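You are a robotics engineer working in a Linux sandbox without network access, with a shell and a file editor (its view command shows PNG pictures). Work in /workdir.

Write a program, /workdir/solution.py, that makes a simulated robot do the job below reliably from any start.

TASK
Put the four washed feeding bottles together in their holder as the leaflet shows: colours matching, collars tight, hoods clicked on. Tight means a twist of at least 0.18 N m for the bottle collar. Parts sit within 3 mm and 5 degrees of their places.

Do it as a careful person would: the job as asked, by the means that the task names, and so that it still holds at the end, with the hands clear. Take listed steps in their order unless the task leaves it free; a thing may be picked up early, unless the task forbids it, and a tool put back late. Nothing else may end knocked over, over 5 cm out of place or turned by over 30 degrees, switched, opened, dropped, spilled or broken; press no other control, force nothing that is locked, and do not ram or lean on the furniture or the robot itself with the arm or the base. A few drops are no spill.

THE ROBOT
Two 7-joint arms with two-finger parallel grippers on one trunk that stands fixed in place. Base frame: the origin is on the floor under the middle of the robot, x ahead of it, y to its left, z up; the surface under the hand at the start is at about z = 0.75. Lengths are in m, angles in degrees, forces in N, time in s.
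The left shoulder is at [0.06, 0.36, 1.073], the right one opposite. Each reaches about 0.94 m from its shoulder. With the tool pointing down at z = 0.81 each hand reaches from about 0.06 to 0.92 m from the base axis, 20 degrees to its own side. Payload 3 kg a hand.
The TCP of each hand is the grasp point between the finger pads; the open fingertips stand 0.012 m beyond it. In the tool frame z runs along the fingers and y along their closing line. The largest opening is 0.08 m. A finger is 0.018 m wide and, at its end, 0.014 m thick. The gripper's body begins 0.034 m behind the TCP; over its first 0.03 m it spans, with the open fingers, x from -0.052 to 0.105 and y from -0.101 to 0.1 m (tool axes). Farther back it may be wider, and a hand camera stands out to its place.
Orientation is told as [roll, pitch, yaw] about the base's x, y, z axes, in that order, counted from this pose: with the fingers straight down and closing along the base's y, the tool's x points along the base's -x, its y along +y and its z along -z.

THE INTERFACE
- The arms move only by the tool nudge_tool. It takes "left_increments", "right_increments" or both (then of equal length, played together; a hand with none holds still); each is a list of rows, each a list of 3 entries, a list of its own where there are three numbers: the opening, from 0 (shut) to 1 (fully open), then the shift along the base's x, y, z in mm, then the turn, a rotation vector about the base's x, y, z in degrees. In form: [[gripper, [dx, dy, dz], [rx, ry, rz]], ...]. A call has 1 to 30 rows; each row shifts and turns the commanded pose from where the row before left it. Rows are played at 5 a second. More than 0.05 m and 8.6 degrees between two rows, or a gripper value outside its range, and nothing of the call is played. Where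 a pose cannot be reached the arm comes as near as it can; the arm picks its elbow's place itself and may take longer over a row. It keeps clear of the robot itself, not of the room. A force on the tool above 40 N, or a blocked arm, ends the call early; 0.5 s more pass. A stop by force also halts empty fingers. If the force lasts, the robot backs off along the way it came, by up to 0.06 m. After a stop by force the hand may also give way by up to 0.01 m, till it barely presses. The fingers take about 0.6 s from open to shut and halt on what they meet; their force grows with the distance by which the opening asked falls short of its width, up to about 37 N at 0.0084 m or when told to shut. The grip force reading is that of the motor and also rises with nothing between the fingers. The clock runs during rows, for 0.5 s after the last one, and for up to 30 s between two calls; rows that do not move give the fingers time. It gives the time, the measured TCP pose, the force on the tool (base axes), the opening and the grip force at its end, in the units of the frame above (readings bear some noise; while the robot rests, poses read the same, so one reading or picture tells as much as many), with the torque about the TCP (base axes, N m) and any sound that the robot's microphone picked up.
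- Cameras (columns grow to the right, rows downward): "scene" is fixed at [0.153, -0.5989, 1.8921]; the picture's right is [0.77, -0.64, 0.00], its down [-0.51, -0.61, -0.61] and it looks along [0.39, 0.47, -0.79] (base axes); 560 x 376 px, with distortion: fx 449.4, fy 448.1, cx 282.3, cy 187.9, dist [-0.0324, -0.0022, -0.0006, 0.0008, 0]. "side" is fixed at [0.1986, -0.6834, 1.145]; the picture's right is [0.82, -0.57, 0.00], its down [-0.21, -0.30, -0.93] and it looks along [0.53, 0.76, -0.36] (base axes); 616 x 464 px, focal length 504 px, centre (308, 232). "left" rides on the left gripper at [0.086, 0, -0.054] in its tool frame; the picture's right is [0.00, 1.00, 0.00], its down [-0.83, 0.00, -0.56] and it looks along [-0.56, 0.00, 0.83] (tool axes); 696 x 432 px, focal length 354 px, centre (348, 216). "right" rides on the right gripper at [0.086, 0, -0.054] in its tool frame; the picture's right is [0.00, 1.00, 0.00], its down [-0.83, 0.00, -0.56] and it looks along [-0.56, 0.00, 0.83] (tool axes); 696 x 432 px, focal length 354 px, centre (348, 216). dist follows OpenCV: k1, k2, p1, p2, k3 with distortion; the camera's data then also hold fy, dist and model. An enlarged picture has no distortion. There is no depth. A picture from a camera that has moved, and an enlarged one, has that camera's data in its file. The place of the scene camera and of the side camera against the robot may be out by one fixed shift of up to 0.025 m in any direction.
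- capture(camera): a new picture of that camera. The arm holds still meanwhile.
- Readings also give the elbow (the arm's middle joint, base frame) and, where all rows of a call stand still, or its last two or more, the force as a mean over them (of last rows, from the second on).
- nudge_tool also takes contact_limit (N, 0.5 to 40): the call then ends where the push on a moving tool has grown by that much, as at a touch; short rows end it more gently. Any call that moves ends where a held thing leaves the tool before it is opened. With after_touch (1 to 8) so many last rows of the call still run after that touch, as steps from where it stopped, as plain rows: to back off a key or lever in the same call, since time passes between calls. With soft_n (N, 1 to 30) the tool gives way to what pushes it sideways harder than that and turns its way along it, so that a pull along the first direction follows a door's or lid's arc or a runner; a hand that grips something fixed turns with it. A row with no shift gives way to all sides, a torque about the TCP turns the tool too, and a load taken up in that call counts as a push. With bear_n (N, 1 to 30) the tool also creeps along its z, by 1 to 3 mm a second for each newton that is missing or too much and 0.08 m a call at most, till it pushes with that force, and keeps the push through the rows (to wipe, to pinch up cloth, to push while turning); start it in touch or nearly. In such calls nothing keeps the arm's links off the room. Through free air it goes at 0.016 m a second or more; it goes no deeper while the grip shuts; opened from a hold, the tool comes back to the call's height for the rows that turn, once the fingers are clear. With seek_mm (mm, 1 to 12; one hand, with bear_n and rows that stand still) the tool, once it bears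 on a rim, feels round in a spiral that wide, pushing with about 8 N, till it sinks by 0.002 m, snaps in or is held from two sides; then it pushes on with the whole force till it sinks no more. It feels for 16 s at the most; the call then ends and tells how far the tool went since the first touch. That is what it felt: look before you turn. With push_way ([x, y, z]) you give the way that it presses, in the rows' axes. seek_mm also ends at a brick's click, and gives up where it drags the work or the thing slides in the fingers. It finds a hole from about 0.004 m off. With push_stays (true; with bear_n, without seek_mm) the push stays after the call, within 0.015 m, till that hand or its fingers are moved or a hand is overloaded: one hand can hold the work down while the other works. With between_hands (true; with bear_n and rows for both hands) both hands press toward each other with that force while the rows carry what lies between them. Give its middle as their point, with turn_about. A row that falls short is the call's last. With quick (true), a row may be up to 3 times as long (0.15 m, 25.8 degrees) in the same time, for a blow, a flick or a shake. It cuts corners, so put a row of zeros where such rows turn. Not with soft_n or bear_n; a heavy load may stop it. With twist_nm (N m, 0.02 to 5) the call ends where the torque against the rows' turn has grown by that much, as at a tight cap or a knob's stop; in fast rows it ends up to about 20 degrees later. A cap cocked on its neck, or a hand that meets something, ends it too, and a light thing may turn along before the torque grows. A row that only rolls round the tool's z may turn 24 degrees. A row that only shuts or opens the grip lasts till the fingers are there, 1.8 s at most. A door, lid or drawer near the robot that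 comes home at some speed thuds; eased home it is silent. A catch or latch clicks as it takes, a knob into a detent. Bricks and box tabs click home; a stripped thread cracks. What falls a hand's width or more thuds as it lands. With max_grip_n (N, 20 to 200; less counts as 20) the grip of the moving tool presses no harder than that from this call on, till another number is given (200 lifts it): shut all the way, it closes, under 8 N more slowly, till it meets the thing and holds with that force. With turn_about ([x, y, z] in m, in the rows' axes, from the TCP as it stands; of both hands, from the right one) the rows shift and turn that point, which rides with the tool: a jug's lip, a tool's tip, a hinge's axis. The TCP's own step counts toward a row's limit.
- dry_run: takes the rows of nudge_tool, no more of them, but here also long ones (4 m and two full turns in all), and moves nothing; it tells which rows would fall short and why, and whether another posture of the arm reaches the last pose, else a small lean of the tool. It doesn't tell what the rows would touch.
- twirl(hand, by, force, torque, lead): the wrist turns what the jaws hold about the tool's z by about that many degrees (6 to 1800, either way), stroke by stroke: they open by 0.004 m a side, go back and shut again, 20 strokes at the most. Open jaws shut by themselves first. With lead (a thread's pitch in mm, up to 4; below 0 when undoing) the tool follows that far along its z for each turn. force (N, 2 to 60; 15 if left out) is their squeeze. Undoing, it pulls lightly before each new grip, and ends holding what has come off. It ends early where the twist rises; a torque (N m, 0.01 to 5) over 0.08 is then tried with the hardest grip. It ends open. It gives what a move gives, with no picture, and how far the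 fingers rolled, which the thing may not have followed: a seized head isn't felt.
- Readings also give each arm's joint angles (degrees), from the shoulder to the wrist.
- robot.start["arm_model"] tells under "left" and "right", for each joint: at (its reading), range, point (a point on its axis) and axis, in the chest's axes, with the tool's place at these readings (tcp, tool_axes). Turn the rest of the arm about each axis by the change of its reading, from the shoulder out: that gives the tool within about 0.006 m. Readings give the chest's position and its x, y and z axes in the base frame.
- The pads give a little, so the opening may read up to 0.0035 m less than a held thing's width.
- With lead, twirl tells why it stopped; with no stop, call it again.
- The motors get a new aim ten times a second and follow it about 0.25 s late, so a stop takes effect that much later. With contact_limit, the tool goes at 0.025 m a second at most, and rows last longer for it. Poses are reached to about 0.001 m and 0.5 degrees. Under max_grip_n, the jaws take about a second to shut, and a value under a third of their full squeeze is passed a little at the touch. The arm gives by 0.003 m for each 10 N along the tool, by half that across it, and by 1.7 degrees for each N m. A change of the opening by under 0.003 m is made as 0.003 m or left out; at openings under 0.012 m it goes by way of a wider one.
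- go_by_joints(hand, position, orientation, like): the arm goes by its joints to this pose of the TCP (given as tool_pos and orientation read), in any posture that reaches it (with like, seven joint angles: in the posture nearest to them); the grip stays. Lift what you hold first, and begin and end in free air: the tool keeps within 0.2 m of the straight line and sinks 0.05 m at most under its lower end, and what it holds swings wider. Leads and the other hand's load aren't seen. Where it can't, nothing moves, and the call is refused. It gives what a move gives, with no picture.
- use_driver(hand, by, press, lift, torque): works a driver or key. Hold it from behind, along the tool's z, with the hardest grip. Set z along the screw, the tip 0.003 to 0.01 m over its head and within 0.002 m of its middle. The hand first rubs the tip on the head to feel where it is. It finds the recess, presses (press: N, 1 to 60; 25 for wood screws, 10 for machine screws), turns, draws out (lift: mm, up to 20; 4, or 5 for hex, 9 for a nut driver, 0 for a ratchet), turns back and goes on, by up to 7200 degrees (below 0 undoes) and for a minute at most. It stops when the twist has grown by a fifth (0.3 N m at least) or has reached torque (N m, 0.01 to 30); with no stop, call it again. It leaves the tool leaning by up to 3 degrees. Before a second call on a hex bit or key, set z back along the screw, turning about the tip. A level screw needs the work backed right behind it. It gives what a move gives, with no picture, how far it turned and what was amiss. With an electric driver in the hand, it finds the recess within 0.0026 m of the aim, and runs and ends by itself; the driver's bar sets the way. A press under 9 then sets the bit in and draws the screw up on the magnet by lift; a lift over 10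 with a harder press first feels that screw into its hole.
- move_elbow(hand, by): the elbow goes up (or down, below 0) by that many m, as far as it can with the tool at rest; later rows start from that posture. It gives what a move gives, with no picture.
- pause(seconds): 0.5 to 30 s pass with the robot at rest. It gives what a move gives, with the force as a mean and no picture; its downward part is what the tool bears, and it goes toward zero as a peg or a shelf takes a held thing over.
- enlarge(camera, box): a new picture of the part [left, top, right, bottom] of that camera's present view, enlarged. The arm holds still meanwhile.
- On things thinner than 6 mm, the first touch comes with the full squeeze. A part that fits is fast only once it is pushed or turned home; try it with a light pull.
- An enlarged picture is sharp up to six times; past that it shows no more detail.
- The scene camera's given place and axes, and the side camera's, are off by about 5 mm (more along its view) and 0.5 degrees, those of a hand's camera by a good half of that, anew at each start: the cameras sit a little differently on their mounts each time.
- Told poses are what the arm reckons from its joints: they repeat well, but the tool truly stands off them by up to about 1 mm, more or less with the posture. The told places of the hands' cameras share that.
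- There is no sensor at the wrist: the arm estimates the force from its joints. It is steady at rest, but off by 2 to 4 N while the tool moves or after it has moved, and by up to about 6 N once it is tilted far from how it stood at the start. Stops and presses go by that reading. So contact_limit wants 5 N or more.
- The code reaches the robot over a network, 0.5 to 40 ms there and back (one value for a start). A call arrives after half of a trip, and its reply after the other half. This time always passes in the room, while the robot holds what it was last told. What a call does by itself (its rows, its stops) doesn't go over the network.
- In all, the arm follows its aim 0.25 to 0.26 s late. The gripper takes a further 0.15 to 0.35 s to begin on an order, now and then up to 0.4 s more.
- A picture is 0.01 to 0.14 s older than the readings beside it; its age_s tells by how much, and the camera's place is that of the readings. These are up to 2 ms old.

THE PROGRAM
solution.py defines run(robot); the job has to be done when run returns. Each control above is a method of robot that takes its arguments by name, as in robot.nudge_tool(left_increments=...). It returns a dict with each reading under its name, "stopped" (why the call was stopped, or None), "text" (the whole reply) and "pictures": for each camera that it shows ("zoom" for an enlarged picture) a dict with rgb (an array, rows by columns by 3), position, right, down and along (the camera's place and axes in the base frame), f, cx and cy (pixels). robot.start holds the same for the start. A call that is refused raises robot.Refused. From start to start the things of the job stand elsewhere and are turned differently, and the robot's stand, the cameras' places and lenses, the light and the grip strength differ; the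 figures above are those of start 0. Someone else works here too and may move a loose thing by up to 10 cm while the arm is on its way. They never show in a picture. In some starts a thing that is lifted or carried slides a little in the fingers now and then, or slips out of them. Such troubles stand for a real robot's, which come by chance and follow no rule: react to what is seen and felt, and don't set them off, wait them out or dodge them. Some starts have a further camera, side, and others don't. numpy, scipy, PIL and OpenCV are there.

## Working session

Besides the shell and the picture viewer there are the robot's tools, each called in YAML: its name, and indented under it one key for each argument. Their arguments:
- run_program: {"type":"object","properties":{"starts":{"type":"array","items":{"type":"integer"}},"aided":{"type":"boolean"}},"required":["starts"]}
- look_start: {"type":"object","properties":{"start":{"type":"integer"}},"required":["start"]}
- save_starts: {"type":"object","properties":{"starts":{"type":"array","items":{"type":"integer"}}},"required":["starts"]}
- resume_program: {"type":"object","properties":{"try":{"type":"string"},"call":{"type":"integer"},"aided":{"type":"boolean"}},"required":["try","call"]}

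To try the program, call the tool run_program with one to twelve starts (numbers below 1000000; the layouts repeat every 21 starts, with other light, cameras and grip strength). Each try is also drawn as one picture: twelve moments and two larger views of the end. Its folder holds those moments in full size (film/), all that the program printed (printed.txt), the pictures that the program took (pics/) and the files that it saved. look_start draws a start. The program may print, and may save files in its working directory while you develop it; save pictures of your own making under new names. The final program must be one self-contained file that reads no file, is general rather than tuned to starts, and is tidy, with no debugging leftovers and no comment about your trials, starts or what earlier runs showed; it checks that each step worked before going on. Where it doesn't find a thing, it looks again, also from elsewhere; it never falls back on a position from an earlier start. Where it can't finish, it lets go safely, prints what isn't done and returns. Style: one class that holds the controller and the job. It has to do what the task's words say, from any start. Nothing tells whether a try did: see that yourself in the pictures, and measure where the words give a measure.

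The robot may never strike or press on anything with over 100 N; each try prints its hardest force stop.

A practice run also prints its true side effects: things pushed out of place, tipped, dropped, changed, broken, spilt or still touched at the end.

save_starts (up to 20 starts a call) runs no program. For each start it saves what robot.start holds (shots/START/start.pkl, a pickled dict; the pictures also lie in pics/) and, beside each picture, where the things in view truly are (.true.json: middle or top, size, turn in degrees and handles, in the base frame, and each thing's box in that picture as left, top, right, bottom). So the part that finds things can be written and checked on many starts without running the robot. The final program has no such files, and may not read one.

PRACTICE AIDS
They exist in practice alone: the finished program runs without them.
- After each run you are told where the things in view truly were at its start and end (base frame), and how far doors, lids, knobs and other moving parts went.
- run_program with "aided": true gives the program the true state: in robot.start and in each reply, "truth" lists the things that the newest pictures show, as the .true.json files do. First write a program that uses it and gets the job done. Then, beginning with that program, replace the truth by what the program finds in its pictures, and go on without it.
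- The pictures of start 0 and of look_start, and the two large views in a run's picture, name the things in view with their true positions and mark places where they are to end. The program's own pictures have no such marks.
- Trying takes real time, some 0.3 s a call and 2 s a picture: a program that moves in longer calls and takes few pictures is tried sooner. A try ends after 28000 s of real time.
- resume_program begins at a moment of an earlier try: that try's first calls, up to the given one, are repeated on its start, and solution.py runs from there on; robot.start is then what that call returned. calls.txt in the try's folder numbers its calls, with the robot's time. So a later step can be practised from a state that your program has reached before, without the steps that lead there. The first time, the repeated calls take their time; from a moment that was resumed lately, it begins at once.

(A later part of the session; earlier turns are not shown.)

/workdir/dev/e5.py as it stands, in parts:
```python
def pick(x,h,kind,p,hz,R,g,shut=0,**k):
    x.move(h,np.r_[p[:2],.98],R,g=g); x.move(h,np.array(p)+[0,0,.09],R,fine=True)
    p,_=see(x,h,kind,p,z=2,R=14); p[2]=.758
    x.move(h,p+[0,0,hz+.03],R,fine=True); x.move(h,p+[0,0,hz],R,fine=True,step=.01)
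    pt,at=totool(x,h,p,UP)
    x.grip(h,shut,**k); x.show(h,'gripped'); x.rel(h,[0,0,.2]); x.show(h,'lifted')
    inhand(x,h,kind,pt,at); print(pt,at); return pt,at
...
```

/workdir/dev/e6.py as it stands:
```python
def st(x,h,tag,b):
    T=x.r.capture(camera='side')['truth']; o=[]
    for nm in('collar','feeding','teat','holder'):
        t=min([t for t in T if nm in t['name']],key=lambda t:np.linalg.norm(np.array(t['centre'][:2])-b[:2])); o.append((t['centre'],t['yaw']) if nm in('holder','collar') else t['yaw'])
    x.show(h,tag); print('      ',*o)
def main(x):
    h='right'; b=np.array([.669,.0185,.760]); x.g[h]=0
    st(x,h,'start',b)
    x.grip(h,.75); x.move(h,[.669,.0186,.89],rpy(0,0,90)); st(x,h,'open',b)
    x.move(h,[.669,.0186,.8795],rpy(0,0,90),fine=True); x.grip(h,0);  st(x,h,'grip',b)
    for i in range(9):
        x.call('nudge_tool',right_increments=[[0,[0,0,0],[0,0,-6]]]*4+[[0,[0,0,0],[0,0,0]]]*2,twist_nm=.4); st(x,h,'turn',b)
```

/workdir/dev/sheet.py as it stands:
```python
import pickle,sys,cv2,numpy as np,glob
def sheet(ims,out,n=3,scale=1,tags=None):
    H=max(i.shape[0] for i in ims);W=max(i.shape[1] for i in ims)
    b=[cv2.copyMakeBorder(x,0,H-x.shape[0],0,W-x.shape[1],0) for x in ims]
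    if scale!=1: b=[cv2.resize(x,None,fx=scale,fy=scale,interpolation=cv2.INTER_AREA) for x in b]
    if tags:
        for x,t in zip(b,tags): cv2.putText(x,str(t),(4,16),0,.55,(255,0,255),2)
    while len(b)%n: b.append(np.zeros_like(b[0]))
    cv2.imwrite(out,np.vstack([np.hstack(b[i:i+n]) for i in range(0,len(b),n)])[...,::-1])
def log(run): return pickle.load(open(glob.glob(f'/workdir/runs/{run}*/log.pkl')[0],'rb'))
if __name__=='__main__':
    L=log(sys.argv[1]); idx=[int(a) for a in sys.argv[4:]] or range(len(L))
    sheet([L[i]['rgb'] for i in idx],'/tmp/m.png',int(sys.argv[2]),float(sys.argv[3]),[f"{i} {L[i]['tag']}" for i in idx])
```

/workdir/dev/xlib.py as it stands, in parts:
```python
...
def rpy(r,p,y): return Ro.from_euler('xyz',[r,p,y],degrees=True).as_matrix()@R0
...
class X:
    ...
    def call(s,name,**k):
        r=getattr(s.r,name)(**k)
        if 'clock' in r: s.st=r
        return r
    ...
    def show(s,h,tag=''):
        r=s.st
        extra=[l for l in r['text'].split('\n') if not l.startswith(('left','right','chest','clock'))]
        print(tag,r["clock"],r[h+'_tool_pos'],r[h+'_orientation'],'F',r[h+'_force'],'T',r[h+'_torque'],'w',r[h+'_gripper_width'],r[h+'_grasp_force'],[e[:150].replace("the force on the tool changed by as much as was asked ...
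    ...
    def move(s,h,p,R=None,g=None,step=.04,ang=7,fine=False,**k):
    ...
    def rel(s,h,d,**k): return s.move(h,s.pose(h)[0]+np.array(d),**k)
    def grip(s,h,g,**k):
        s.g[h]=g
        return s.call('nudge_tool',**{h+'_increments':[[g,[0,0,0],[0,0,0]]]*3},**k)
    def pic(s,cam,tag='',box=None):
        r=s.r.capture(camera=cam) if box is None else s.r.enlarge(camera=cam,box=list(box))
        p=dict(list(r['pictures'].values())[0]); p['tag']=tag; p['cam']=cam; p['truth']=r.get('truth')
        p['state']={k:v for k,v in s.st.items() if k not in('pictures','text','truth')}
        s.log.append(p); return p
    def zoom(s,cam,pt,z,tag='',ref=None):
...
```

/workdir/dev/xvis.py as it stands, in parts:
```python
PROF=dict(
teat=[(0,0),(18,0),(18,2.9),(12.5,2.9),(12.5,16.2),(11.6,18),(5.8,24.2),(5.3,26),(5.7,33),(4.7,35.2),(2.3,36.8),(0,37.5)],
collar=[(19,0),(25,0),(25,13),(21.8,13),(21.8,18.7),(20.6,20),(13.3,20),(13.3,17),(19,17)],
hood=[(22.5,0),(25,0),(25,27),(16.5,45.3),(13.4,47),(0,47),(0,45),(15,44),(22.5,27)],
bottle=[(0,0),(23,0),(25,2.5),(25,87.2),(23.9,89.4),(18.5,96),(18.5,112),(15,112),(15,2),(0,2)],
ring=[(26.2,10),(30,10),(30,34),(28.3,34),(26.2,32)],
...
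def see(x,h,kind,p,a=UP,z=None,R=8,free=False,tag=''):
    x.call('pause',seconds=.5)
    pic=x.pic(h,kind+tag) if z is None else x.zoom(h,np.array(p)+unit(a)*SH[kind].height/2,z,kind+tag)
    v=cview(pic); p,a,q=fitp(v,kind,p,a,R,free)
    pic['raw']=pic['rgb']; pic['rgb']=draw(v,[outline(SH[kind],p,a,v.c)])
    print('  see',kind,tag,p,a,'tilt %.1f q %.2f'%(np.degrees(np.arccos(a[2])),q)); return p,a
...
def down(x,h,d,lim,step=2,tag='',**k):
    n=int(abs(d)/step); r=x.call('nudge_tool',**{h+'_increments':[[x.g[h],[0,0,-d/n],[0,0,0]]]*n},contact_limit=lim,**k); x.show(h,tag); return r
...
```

```bash
cd /workdir/dev; python3 - <<'E'
s=open('e6.py').read(); e5=open('e5.py').read()
s=s[:s.index('def main')].replace("'collar','feeding','teat','holder'","'feeding','tube','teat','holder'")+e5[:e5.index('def main')]+'''def main(x):
    h='right'; b=np.array([.669,.0185,.760]); side=x.pic('side'); R=rpy(0,0,0)
    pt,at=pick(x,h,'collar',[.6755,-.1627,.758],.016,R,.8)
    R=rpy(0,0,90)
    x.move(h,b+[0,0,.17]-R@pt,R,fine=True)
    b,_=see(x,h,'bottle',b,R=3); b[2]=.76
    x.move(h,b+[0,0,.125]-R@pt,R,fine=True,step=.01); x.show(h,'above')
    down(x,h,30,6,tag='seat')
    x.zoom('side',b+[0,0,.12],6,'collar',side)
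    for i in range(8):
        x.call('nudge_tool',right_increments=[[0,[0,0,0],[0,0,0]]]*2+[[0,[0,0,0],[0,0,-3]]]*8+[[0,[0,0,0],[0,0,0]]]*2,twist_nm=.4,bear_n=6); st(x,h,'turn',b)
    x.zoom('side',b+[0,0,.12],6,'collar',side)
'''
open('e8.py','w').write(s)
E
cd ..; cat dev/xlib.py dev/vcore.py dev/xvis.py dev/e8.py > solution.py
```

```text
(no output)
```

resume_program:
  try: "runs/010_start0"
  call: 138
  aided: true

```text
start 0: the program ran to its end; ended at 187 s after 44 calls; force stops 0; side effects: bb collar green is still touched; bb teat0 is still touched; picture: runs/015_start0/film.png
truly, at the start (base frame, m): bottle holder middle [0.67, 0.135, 0.767], turned -91.0 degrees; feeding bottle middle [0.649, 0.405, 0.814], turned -91.0 degrees; vent tube middle [0.478, 0.368, 0.77], turned -18.0 degrees; rubber teat middle [0.533, -0.115, 0.777], turned -67.0 degrees; feeding bottle middle [0.641, 0.533, 0.814], turned 18.0 degrees; vent tube middle [0.469, 0.466, 0.77], turned -167.0 degrees; rubber teat middle [0.466, -0.079, 0.774], turned -61.0 degrees; feeding bottle middle [0.763, 0.415, 0.814], turned 48.0 degrees; vent tube middle [0.514, 0.43, 0.77], turned -55.0 degrees; rubber teat middle [0.675, -0.088, 0.777], turned -90.0 degrees; feeding bottle middle [0.567, 0.517, 0.814], turned -90.0 degrees; vent tube middle [0.73, 0.535, 0.77], turned 35.0 degrees; rubber teat middle [0.835, -0.153, 0.769], turned -93.0 degrees; bottle collar middle [0.605, -0.134, 0.768], turned 13.0 degrees; bottle hood middle [0.741, -0.071, 0.781], turned 103.0 degrees; bottle collar middle [0.943, -0.267, 0.76], turned -126.0 degrees
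truly, at the end (base frame, m): bottle holder middle [0.671, 0.135, 0.767], turned -91.0 degrees; feeding bottle middle [0.649, 0.405, 0.814], turned -91.0 degrees; vent tube middle [0.478, 0.368, 0.77], turned -18.0 degrees; rubber teat middle [0.671, 0.019, 0.894], turned -84.0 degrees; feeding bottle middle [0.641, 0.533, 0.814], turned 18.0 degrees; vent tube middle [0.67, 0.018, 0.847], turned 97.0 degrees; rubber teat middle [0.466, -0.079, 0.774], turned -61.0 degrees; feeding bottle middle [0.763, 0.415, 0.814], turned 48.0 degrees; vent tube middle [0.514, 0.43, 0.77], turned -56.0 degrees; rubber teat middle [0.675, -0.088, 0.777], turned -90.0 degrees; feeding bottle middle [0.67, 0.019, 0.816], turned -125.0 degrees; vent tube middle [0.73, 0.535, 0.77], turned 35.0 degrees; rubber teat middle [0.835, -0.153, 0.769], turned -93.0 degrees; bottle collar middle [0.605, -0.134, 0.768], turned 13.0 degrees; bottle hood middle [0.741, -0.071, 0.781], turned 103.0 degrees; bottle collar middle [0.943, -0.267, 0.76], turned -126.0 degrees
  see collar  [ 0.6753 -0.1643  0.7583] [0. 0. 1.] tilt 0.0 q 0.63
gripped 148.4 [0.6756, -0.1648, 0.7741] [-0.1, -0.1, 0.2] F [1.0, 0.2, 0.3] T [0.04, 0.23, 0.04] w 0.0488 37.2 
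lifted 149.9 [0.6754, -0.1644, 0.9736] [-0.1, 0.0, 0.3] F [-1.0, -0.7, -0.2] T [0.0, 0.07, 0.11] w 0.0488 37.5 
  see collar  held [ 0.6758 -0.1651  0.9605] [0.0089 0.0012 1.    ] tilt 0.5 q 0.55
   in tool [-0.3276 -0.535  12.8548] [-0.0106 -0.0006 -0.9999]
[ 0.0006 -0.0002  0.0164] [ 0.0017  0.0017 -1.    ]
  see bottle  [0.6695 0.0184 0.7611] [0. 0. 1.] tilt 0.0 q 0.37
above 160.5 [0.6699, 0.0189, 0.9014] [0.1, 0.1, 89.8] F [-0.6, -0.7, -1.8] T [0.12, 0.13, 0.0] w 0.0488 36.8 
seat 162.6 [0.6696, 0.0201, 0.8905] [0.1, 0.2, 89.8] F [-2.5, -1.3, -0.5] T [0.08, -0.28, 0.02] w 0.0488 36.8 ['stopped in row 8 (right hand): the force on the tool changed by as much as was asked']
turn 165.6 [0.6703, 0.0195, 0.88] [0.1, 0.4, 65.8] F [-3.2, -2.5, 6.4] T [0.0, 0.12, 0.11] w 0.0488 37.1 
       -119.0 104.0 -77.0 ([0.671, 0.134, 0.767], -91.0)
turn 168.5 [0.6703, 0.019, 0.8798] [0.1, 0.0, 41.8] F [-2.4, 0.2, 5.4] T [-0.25, -0.03, 0.04] w 0.0488 37.0 
       -120.0 103.0 -78.0 ([0.671, 0.134, 0.767], -91.0)
turn 171.4 [0.6704, 0.0191, 0.8797] [0.0, 0.0, 17.9] F [-1.2, -0.2, 6.5] T [-0.16, 0.19, 0.09] w 0.0488 37.2 
       -121.0 102.0 -79.0 ([0.671, 0.134, 0.767], -91.0)
turn 174.4 [0.6707, 0.019, 0.8795] [-0.1, 0.1, -5.9] F [-2.6, -1.7, 5.3] T [-0.17, 0.06, 0.17] w 0.0488 37.0 
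       -122.0 101.0 -80.0 ([0.671, 0.134, 0.767], -91.0)
turn 177.3 [0.6708, 0.0188, 0.8793] [-0.2, 0.0, -30.0] F [-3.8, -2.4, 6.3] T [-0.2, -0.05, -0.04] w 0.0488 36.6 
       -123.0 100.0 -81.0 ([0.671, 0.134, 0.767], -91.0)
turn 180.7 [0.6704, 0.0184, 0.8789] [0.0, 0.1, -54.0] F [-4.5, -1.7, 5.2] T [-0.36, 0.06, 0.18] w 0.0488 37.2 
       -124.0 99.0 -82.0 ([0.671, 0.135, 0.767], -91.0)
turn 183.6 [0.6703, 0.0186, 0.8789] [-0.1, 0.2, -78.1] F [-4.3, -2.8, 6.0] T [-0.05, 0.11, 0.13] w 0.0488 37.1 
       -124.0 99.0 -82.0 ([0.671, 0.135, 0.767], -91.0)
turn 186.6 [0.6701, 0.0184, 0.8786] [0.0, 0.4, -102.1] F [-2.5, -1.5, 6.4] T [0.04, 0.39, 0.0] w 0.0488 37.1 
       -125.0 97.0 -84.0 ([0.671, 0.135, 0.767], -91.0)
```

```bash
cd /workdir/dev; tail -1 ../runs/015*/calls.txt; python3 - <<'E'
s=open('e8.py').read()
s=s[:s.index('def main')]+'''def main(x):
    h='right'; b=np.array([.670,.0187,.760]); side=x.pic('side'); x.g[h]=0
    for k in range(3):
        x.grip(h,.75); x.rel(h,[0,0,.02]); x.move(h,[.670,.0187,.93],rpy(0,0,0))
        c,_=see(x,h,'collar',b+[0,0,.104],z=2,R=4)
        x.move(h,[.670,.0187,.90],rpy(0,0,90))
        x.move(h,[c[0],c[1],.8815],rpy(0,0,90),fine=True); x.grip(h,0); x.show(h,'grip')
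        for i in range(4):
            x.call('nudge_tool',right_increments=[[0,[0,0,0],[0,0,0]]]*2+[[0,[0,0,0],[0,0,-4]]]*12+[[0,[0,0,0],[0,0,0]]]*2,twist_nm=.4,bear_n=6); st(x,h,'turn',b)
    x.zoom('side',b+[0,0,.12],6,'collar',side)
'''
open('e9.py','w').write(s)
E
cd ..; cat dev/xlib.py dev/vcore.py dev/xvis.py dev/e9.py > solution.py
```

```text
182 186.6 s enlarge
```

resume_program:
  try: "runs/015_start0"
  call: 182
  aided: true

```text
start 0: the program ran to its end; ended at 282 s after 56 calls; force stops 0; side effects: bb collar green is still touched; picture: runs/016_start0/film.png
truly, at the start (base frame, m): bottle holder middle [0.67, 0.135, 0.767], turned -91.0 degrees; feeding bottle middle [0.649, 0.405, 0.814], turned -91.0 degrees; vent tube middle [0.478, 0.368, 0.77], turned -18.0 degrees; rubber teat middle [0.533, -0.115, 0.777], turned -67.0 degrees; feeding bottle middle [0.641, 0.533, 0.814], turned 18.0 degrees; vent tube middle [0.469, 0.466, 0.77], turned -167.0 degrees; rubber teat middle [0.466, -0.079, 0.774], turned -61.0 degrees; feeding bottle middle [0.763, 0.415, 0.814], turned 48.0 degrees; vent tube middle [0.514, 0.43, 0.77], turned -55.0 degrees; rubber teat middle [0.675, -0.088, 0.777], turned -90.0 degrees; feeding bottle middle [0.567, 0.517, 0.814], turned -90.0 degrees; vent tube middle [0.73, 0.535, 0.77], turned 35.0 degrees; rubber teat middle [0.835, -0.153, 0.769], turned -93.0 degrees; bottle collar middle [0.605, -0.134, 0.768], turned 13.0 degrees; bottle hood middle [0.741, -0.071, 0.781], turned 103.0 degrees; bottle collar middle [0.943, -0.267, 0.76], turned -126.0 degrees
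truly, at the end (base frame, m): bottle holder middle [0.673, 0.135, 0.767], turned -91.0 degrees; feeding bottle middle [0.649, 0.405, 0.814], turned -91.0 degrees; vent tube middle [0.478, 0.368, 0.77], turned -18.0 degrees; rubber teat middle [0.673, 0.019, 0.893], turned 121.0 degrees; feeding bottle middle [0.641, 0.533, 0.814], turned 18.0 degrees; vent tube middle [0.672, 0.019, 0.847], turned -56.0 degrees; rubber teat middle [0.466, -0.079, 0.774], turned -61.0 degrees; feeding bottle middle [0.763, 0.415, 0.814], turned 48.0 degrees; vent tube middle [0.514, 0.43, 0.77], turned -56.0 degrees; rubber teat middle [0.675, -0.088, 0.777], turned -90.0 degrees; feeding bottle middle [0.672, 0.019, 0.816], turned 82.0 degrees; vent tube middle [0.73, 0.535, 0.77], turned 35.0 degrees; rubber teat middle [0.835, -0.153, 0.769], turned -93.0 degrees; bottle collar middle [0.605, -0.134, 0.768], turned 13.0 degrees; bottle hood middle [0.741, -0.071, 0.781], turned 103.0 degrees; bottle collar middle [0.943, -0.267, 0.76], turned -126.0 degrees
09 0.0179 0.8647] [0. 0. 1.] tilt 0.0 q 0.49
grip 201.5 [0.6711, 0.0181, 0.8811] [-0.2, 0.0, 89.7] F [-1.9, -1.2, 0.6] T [0.1, -0.04, 0.12] w 0.048 37.0 
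turn 205.2 [0.6705, 0.0187, 0.881] [-0.4, 0.0, 41.7] F [-1.6, -2.3, 5.5] T [-0.01, 0.12, 0.06] w 0.048 37.3 
       -127.0 95.0 -86.0 ([0.672, 0.135, 0.767], -91.0)
turn 209.3 [0.6708, 0.0189, 0.8805] [-0.6, 0.0, -6.1] F [-3.0, -1.4, 6.0] T [-0.18, 0.22, 0.18] w 0.048 36.8 
       -128.0 94.0 -87.0 ([0.672, 0.135, 0.767], -91.0)
turn 213.1 [0.6705, 0.0183, 0.8798] [-0.3, -0.3, -54.0] F [-2.0, -0.7, 5.8] T [-0.32, 0.23, 0.08] w 0.048 37.1 
       -129.0 93.0 -88.0 ([0.672, 0.135, 0.767], -91.0)
turn 216.8 [0.6709, 0.0189, 0.8793] [-0.6, -0.1, -102.1] F [-3.1, 0.5, 6.2] T [-0.11, 0.13, 0.06] w 0.048 37.0 
       -130.0 92.0 -89.0 ([0.672, 0.135, 0.767], -91.0)
  see collar  [0.6716 0.0185 0.8631] [0. 0. 1.] tilt 0.0 q 0.48
grip 231.4 [0.6711, 0.0186, 0.8822] [0.1, 0.1, 90.1] F [1.1, -0.3, 2.6] T [-0.06, 0.27, -0.07] w 0.0484 36.7 
turn 236.3 [0.6716, 0.0188, 0.8818] [0.2, 0.3, 41.9] F [-2.9, -1.0, 5.5] T [-0.04, 0.05, 0.05] w 0.0484 36.5 
       -131.0 91.0 -90.0 ([0.672, 0.135, 0.767], -91.0)
turn 240.1 [0.6717, 0.019, 0.8815] [0.0, 0.0, -5.9] F [-2.9, -1.9, 6.6] T [0.03, 0.05, 0.08] w 0.0484 37.0 
       -133.0 89.0 -92.0 ([0.672, 0.135, 0.767], -91.0)
turn 243.8 [0.6714, 0.019, 0.881] [0.1, 0.0, -54.0] F [-3.1, -0.9, 5.9] T [-0.24, 0.07, -0.07] w 0.0484 37.1 
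       -134.0 88.0 -93.0 ([0.672, 0.135, 0.767], -91.0)
turn 248.8 [0.6717, 0.0194, 0.8804] [0.1, 0.2, -102.1] F [-2.5, -0.5, 4.5] T [-0.04, -0.08, 0.06] w 0.0484 36.5 
       -136.0 86.0 -95.0 ([0.672, 0.135, 0.767], -91.0)
  see collar  [0.6726 0.0188 0.8617] [0. 0. 1.] tilt 0.0 q 0.48
grip 263.9 [0.6726, 0.0187, 0.8817] [0.0, 0.0, 90.2] F [-0.1, 1.1, 0.3] T [-0.14, -0.01, 0.08] w 0.0478 36.8 
turn 267.6 [0.6722, 0.0199, 0.8815] [-0.2, 0.4, 42.1] F [-1.6, -2.5, 4.7] T [0.0, -0.03, 0.07] w 0.0478 37.0 
       -138.0 84.0 -98.0 ([0.672, 0.135, 0.767], -91.0)
turn 273.4 [0.6724, 0.0194, 0.8815] [-0.1, -0.2, -5.9] F [-2.2, -1.5, 7.1] T [-0.22, 0.14, 0.1] w 0.0478 36.7 
       177.0 39.0 -143.0 ([0.672, 0.135, 0.767], -91.0)
turn 277.5 [0.672, 0.0188, 0.8811] [-0.2, -0.2, -53.7] F [-0.8, -0.1, 7.0] T [-0.45, 0.34, 0.1] w 0.0478 37.0 
       130.0 -9.0 169.0 ([0.672, 0.135, 0.767], -91.0)
turn 281.6 [0.672, 0.0198, 0.8812] [-0.3, 0.1, -101.7] F [-1.7, -1.0, 4.0] T [-0.05, 0.17, 0.15] w 0.0478 36.8 
       82.0 -56.0 121.0 ([0.673, 0.135, 0.767], -91.0)
```

```bash
cd /workdir/dev; tail -1 ../runs/016*/calls.txt
python3 - <<'E'
s=open('e8.py').read()
s=s[:s.index('def main')]+'''def byaw(x,b):
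    T=x.r.capture(camera='side')['truth']
    return [min([t for t in T if nm in t['name']],key=lambda t:np.linalg.norm(np.array(t['centre'][:2])-b[:2]))['yaw'] for nm in('feeding','tube','teat')]
def main(x):
    h='right'; b=np.array([.672,.019,.760]); x.g[h]=0
    x.grip(h,.75); x.rel(h,[0,0,.02]); x.move(h,[.672,.019,.90],rpy(0,0,0)); x.move(h,[.672,.019,.90],rpy(0,0,90))
    x.move(h,[.672,.019,.8805],rpy(0,0,90),fine=True); x.grip(h,0); x.show(h,'grip')
    y0=x.st[h+'_orientation'][2]-np.array(byaw(x,b))
    for F in(2,8,15,22,30):
        T=[]
        for i in range(9):
            r=x.call('nudge_tool',right_increments=[[0,[0,0,0],[0,0,0]]]*(4 if i==0 else 0)+[[0,[0,0,0],[0,0,-1]]]*4,bear_n=F); T.append(r[h+'_torque'][2])
        x.show(h,str(F)); print('   ',T,np.mean(T),'rel',(x.st[h+'_orientation'][2]-np.array(byaw(x,b))-y0+180)%360-180)
'''
open('e10.py','w').write(s)
E
cd ..; cat dev/xlib.py dev/vcore.py dev/xvis.py dev/e10.py > solution.py
```

```text
238 281.7 s enlarge
```

resume_program:
  try: "runs/016_start0"
  call: 238
  aided: true

```text
start 0: the program ran to its end; ended at 359 s after 59 calls; force stops 2, the hardest at 40 N; side effects: bb collar green is still touched; picture: runs/017_start0/film.png
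truly, at the start (base frame, m): bottle holder middle [0.67, 0.135, 0.767], turned -91.0 degrees; feeding bottle middle [0.649, 0.405, 0.814], turned -91.0 degrees; vent tube middle [0.478, 0.368, 0.77], turned -18.0 degrees; rubber teat middle [0.533, -0.115, 0.777], turned -67.0 degrees; feeding bottle middle [0.641, 0.533, 0.814], turned 18.0 degrees; vent tube middle [0.469, 0.466, 0.77], turned -167.0 degrees; rubber teat middle [0.466, -0.079, 0.774], turned -61.0 degrees; feeding bottle middle [0.763, 0.415, 0.814], turned 48.0 degrees; vent tube middle [0.514, 0.43, 0.77], turned -55.0 degrees; rubber teat middle [0.675, -0.088, 0.777], turned -90.0 degrees; feeding bottle middle [0.567, 0.517, 0.814], turned -90.0 degrees; vent tube middle [0.73, 0.535, 0.77], turned 35.0 degrees; rubber teat middle [0.835, -0.153, 0.769], turned -93.0 degrees; bottle collar middle [0.605, -0.134, 0.768], turned 13.0 degrees; bottle hood middle [0.741, -0.071, 0.781], turned 103.0 degrees; bottle collar middle [0.943, -0.267, 0.76], turned -126.0 degrees
truly, at the end (base frame, m): bottle holder middle [0.675, 0.137, 0.767], turned -91.0 degrees; feeding bottle middle [0.649, 0.405, 0.814], turned -91.0 degrees; vent tube middle [0.478, 0.368, 0.77], turned -18.0 degrees; rubber teat middle [0.675, 0.021, 0.893], turned -45.0 degrees; feeding bottle middle [0.641, 0.533, 0.814], turned 18.0 degrees; vent tube middle [0.674, 0.021, 0.847], turned 138.0 degrees; rubber teat middle [0.466, -0.079, 0.774], turned -61.0 degrees; feeding bottle middle [0.763, 0.415, 0.814], turned 48.0 degrees; vent tube middle [0.514, 0.43, 0.77], turned -56.0 degrees; rubber teat middle [0.675, -0.088, 0.777], turned -90.0 degrees; feeding bottle middle [0.674, 0.021, 0.816], turned -81.0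 degrees; vent tube middle [0.73, 0.535, 0.77], turned 35.0 degrees; rubber teat middle [0.835, -0.153, 0.769], turned -93.0 degrees; bottle collar middle [0.605, -0.134, 0.768], turned 13.0 degrees; bottle hood middle [0.741, -0.071, 0.781], turned 103.0 degrees; bottle collar middle [0.943, -0.267, 0.76], turned -126.0 degrees
grip 295.8 [0.6718, 0.0191, 0.8798] [0.1, 0.0, 90.0] F [-3.1, -0.9, -0.1] T [0.01, -0.24, -0.01] w 0.0486 37.0 
2 308.5 [0.6714, 0.0198, 0.8792] [0.0, -0.1, 53.8] F [-1.6, -1.8, 2.8] T [-0.09, -0.26, 0.07] w 0.0486 37.2 
    [0.06, 0.18, 0.08, 0.07, 0.11, 0.14, 0.19, -0.01, 0.07] 0.0988888888888889 rel [-0.2  0.8 -0.2]
8 321.2 [0.6721, 0.0195, 0.8793] [0.1, -0.2, 18.0] F [-2.8, -0.9, 8.8] T [-0.06, -0.14, 0.23] w 0.0486 36.7 
    [0.18, 0.11, 0.16, 0.08, 0.13, 0.25, 0.09, 0.17, 0.23] 0.15555555555555556 rel [-1.  0. -1.]
15 333.8 [0.6728, 0.0201, 0.8782] [0.4, 0.0, -18.0] F [-2.9, -2.2, 15.9] T [0.07, 0.02, 0.17] w 0.0486 36.7 
    [0.23, 0.08, 0.0, 0.2, 0.19, 0.26, 0.18, 0.19, 0.17] 0.16666666666666666 rel [-3. -2. -2.]
22 346.7 [0.6731, 0.02, 0.8741] [0.2, -0.1, -53.8] F [-7.1, -5.5, 26.4] T [-0.25, 0.7, 0.21] w 0.0488 36.8 
    [0.28, 0.32, 0.16, 0.26, 0.08, 0.18, 0.23, 0.32, 0.21] 0.22666666666666668 rel [-8.8 -6.8 -6.8]
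30 359.3 [0.6743, 0.0207, 0.8741] [0.2, 0.4, -85.3] F [-0.6, -0.3, 2.4] T [-0.09, 0.08, 0.13] w 0.0488 36.4 ['stops so far: 2, the hardest at 40 N', 'stopped in row 1 (right hand): the force on the tool passed its limit at 40 N (the readings are from after the stop)']
    [0.3, 0.04, 0.26, 0.11, 0.34, 0.29, 0.38, 0.25, 0.13] 0.23333333333333334 rel [-12.3  -9.3  -9.3]
```

```bash
cd /workdir; ls; ls dev runs shots; cat dev/xlib.py
```

```text
dev
pics
runs
shots
solution.py
start0
dev:
cal0.py
e1.py
e10.py
e2.py
e3.py
e4.py
e5.py
e6.py
e7.py
e8.py
e9.py
measure.py
montage.py
sheet.py
truth.py
vcore.py
xlib.py
xvis.py

runs:
003_start0
005_start0
006_start0
007_start0
008_start0
009_start0
010_start0
011_start0
012_start0
013_start0
014_start0
015_start0
016_start0
017_start0

shots:
0
1
10
1010
11
12
13
14
15
16
17
18
19
2
20
21
23
3
36
4
42
5
6
7
8
9
import numpy as np, pickle, cv2, time
from scipy.spatial.transform import Rotation as Ro
R0=np.diag([-1.,1,-1])
def rpy(r,p,y): return Ro.from_euler('xyz',[r,p,y],degrees=True).as_matrix()@R0
def rot(ax,deg): 
    ax=np.array(ax,float); return Ro.from_rotvec(ax/np.linalg.norm(ax)*np.radians(deg)).as_matrix()
class X:
    def __init__(s,robot):
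        s.r=robot; s.st=robot.start; s.g={h:min(1,s.st[h+'_gripper_width']/.08) for h in('left','right')}; s.log=[]
    def call(s,name,**k):
        r=getattr(s.r,name)(**k)
        if 'clock' in r: s.st=r
        return r
    def pose(s,h): return np.array(s.st[h+'_tool_pos']),rpy(*s.st[h+'_orientation'])
    def show(s,h,tag=''):
        r=s.st
        extra=[l for l in r['text'].split('\n') if not l.startswith(('left','right','chest','clock'))]
        print(tag,r["clock"],r[h+'_tool_pos'],r[h+'_orientation'],'F',r[h+'_force'],'T',r[h+'_torque'],'w',r[h+'_gripper_width'],r[h+'_grasp_force'],[e[:150].replace("the force on the tool changed by as much as was asked; the commanded pose now lies on the row's line, as far along as the tool got","F") if 0 else e.split("; the commanded")[0] for e in extra] or "")
    def rows(s,h,p,R,step=.04,ang=7):
        p0,Rc=s.pose(h)
        if R is None: R=Rc
        d=np.array(p)-p0; rv=Ro.from_matrix(R@Rc.T).as_rotvec(degrees=True)
        n=max(1,int(np.ceil(max(np.linalg.norm(d)/step,np.linalg.norm(rv)/ang))))
        return [[s.g[h],list(d*1000/n),list(rv/n)]]*n
    def move(s,h,p,R=None,g=None,step=.04,ang=7,fine=False,**k):
        if g is not None: s.g[h]=g
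        rows=s.rows(h,p,R,step,ang)
        for i in range(0,len(rows),30):
            r=s.call('nudge_tool',**{h+'_increments':rows[i:i+30]},**k)
            if r['stopped']: print('STOP',r['stopped']); return r
        if fine:
            s.call('nudge_tool',**{h+'_increments':[[s.g[h],[0,0,0],[0,0,0]]]*2})
            r=s.call('nudge_tool',**{h+'_increments':s.rows(h,p,R)+[[s.g[h],[0,0,0],[0,0,0]]]})
        return r
    def rel(s,h,d,**k): return s.move(h,s.pose(h)[0]+np.array(d),**k)
    def grip(s,h,g,**k):
        s.g[h]=g
        return s.call('nudge_tool',**{h+'_increments':[[g,[0,0,0],[0,0,0]]]*3},**k)
    def pic(s,cam,tag='',box=None):
        r=s.r.capture(camera=cam) if box is None else s.r.enlarge(camera=cam,box=list(box))
        p=dict(list(r['pictures'].values())[0]); p['tag']=tag; p['cam']=cam; p['truth']=r.get('truth')
        p['state']={k:v for k,v in s.st.items() if k not in('pictures','text','truth')}
        s.log.append(p); return p
    def zoom(s,cam,pt,z,tag='',ref=None):
        if cam in('left','right'):
            p,R=s.pose(cam); c=p+R@[.086,0,-.054]; M=np.array([[0,1,0],[-.826,0,-.563],[-.563,0,.826]])@R.T; f,cx,cy=353.6,348,216
        else:
            q=ref; c=q['position']; M=np.array([q['right'],q['down'],q['along']]); f,cx,cy=q['f'],q['cx'],q['cy']
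        v=M@(np.array(pt)-c); u=v[:2]/v[2]*f+[cx,cy]
        w,h=cx/z,cy/z
        u=np.clip(u,[w,h],[2*cx-w,2*cy-h])
        return s.pic(cam,tag,[int(u[0]-w),int(u[1]-h),int(u[0]+w),int(u[1]+h)])
    def truth(s,name=None):
        r=s.r.capture(camera='scene')
        T=[t for t in r['truth'] if name is None or name in t['name']]
        return T
    def save(s): pickle.dump(s.log,open('log.pkl','wb'))
def run(robot):
    x=X(robot)
    try: main(x)
    finally: x.save()
```

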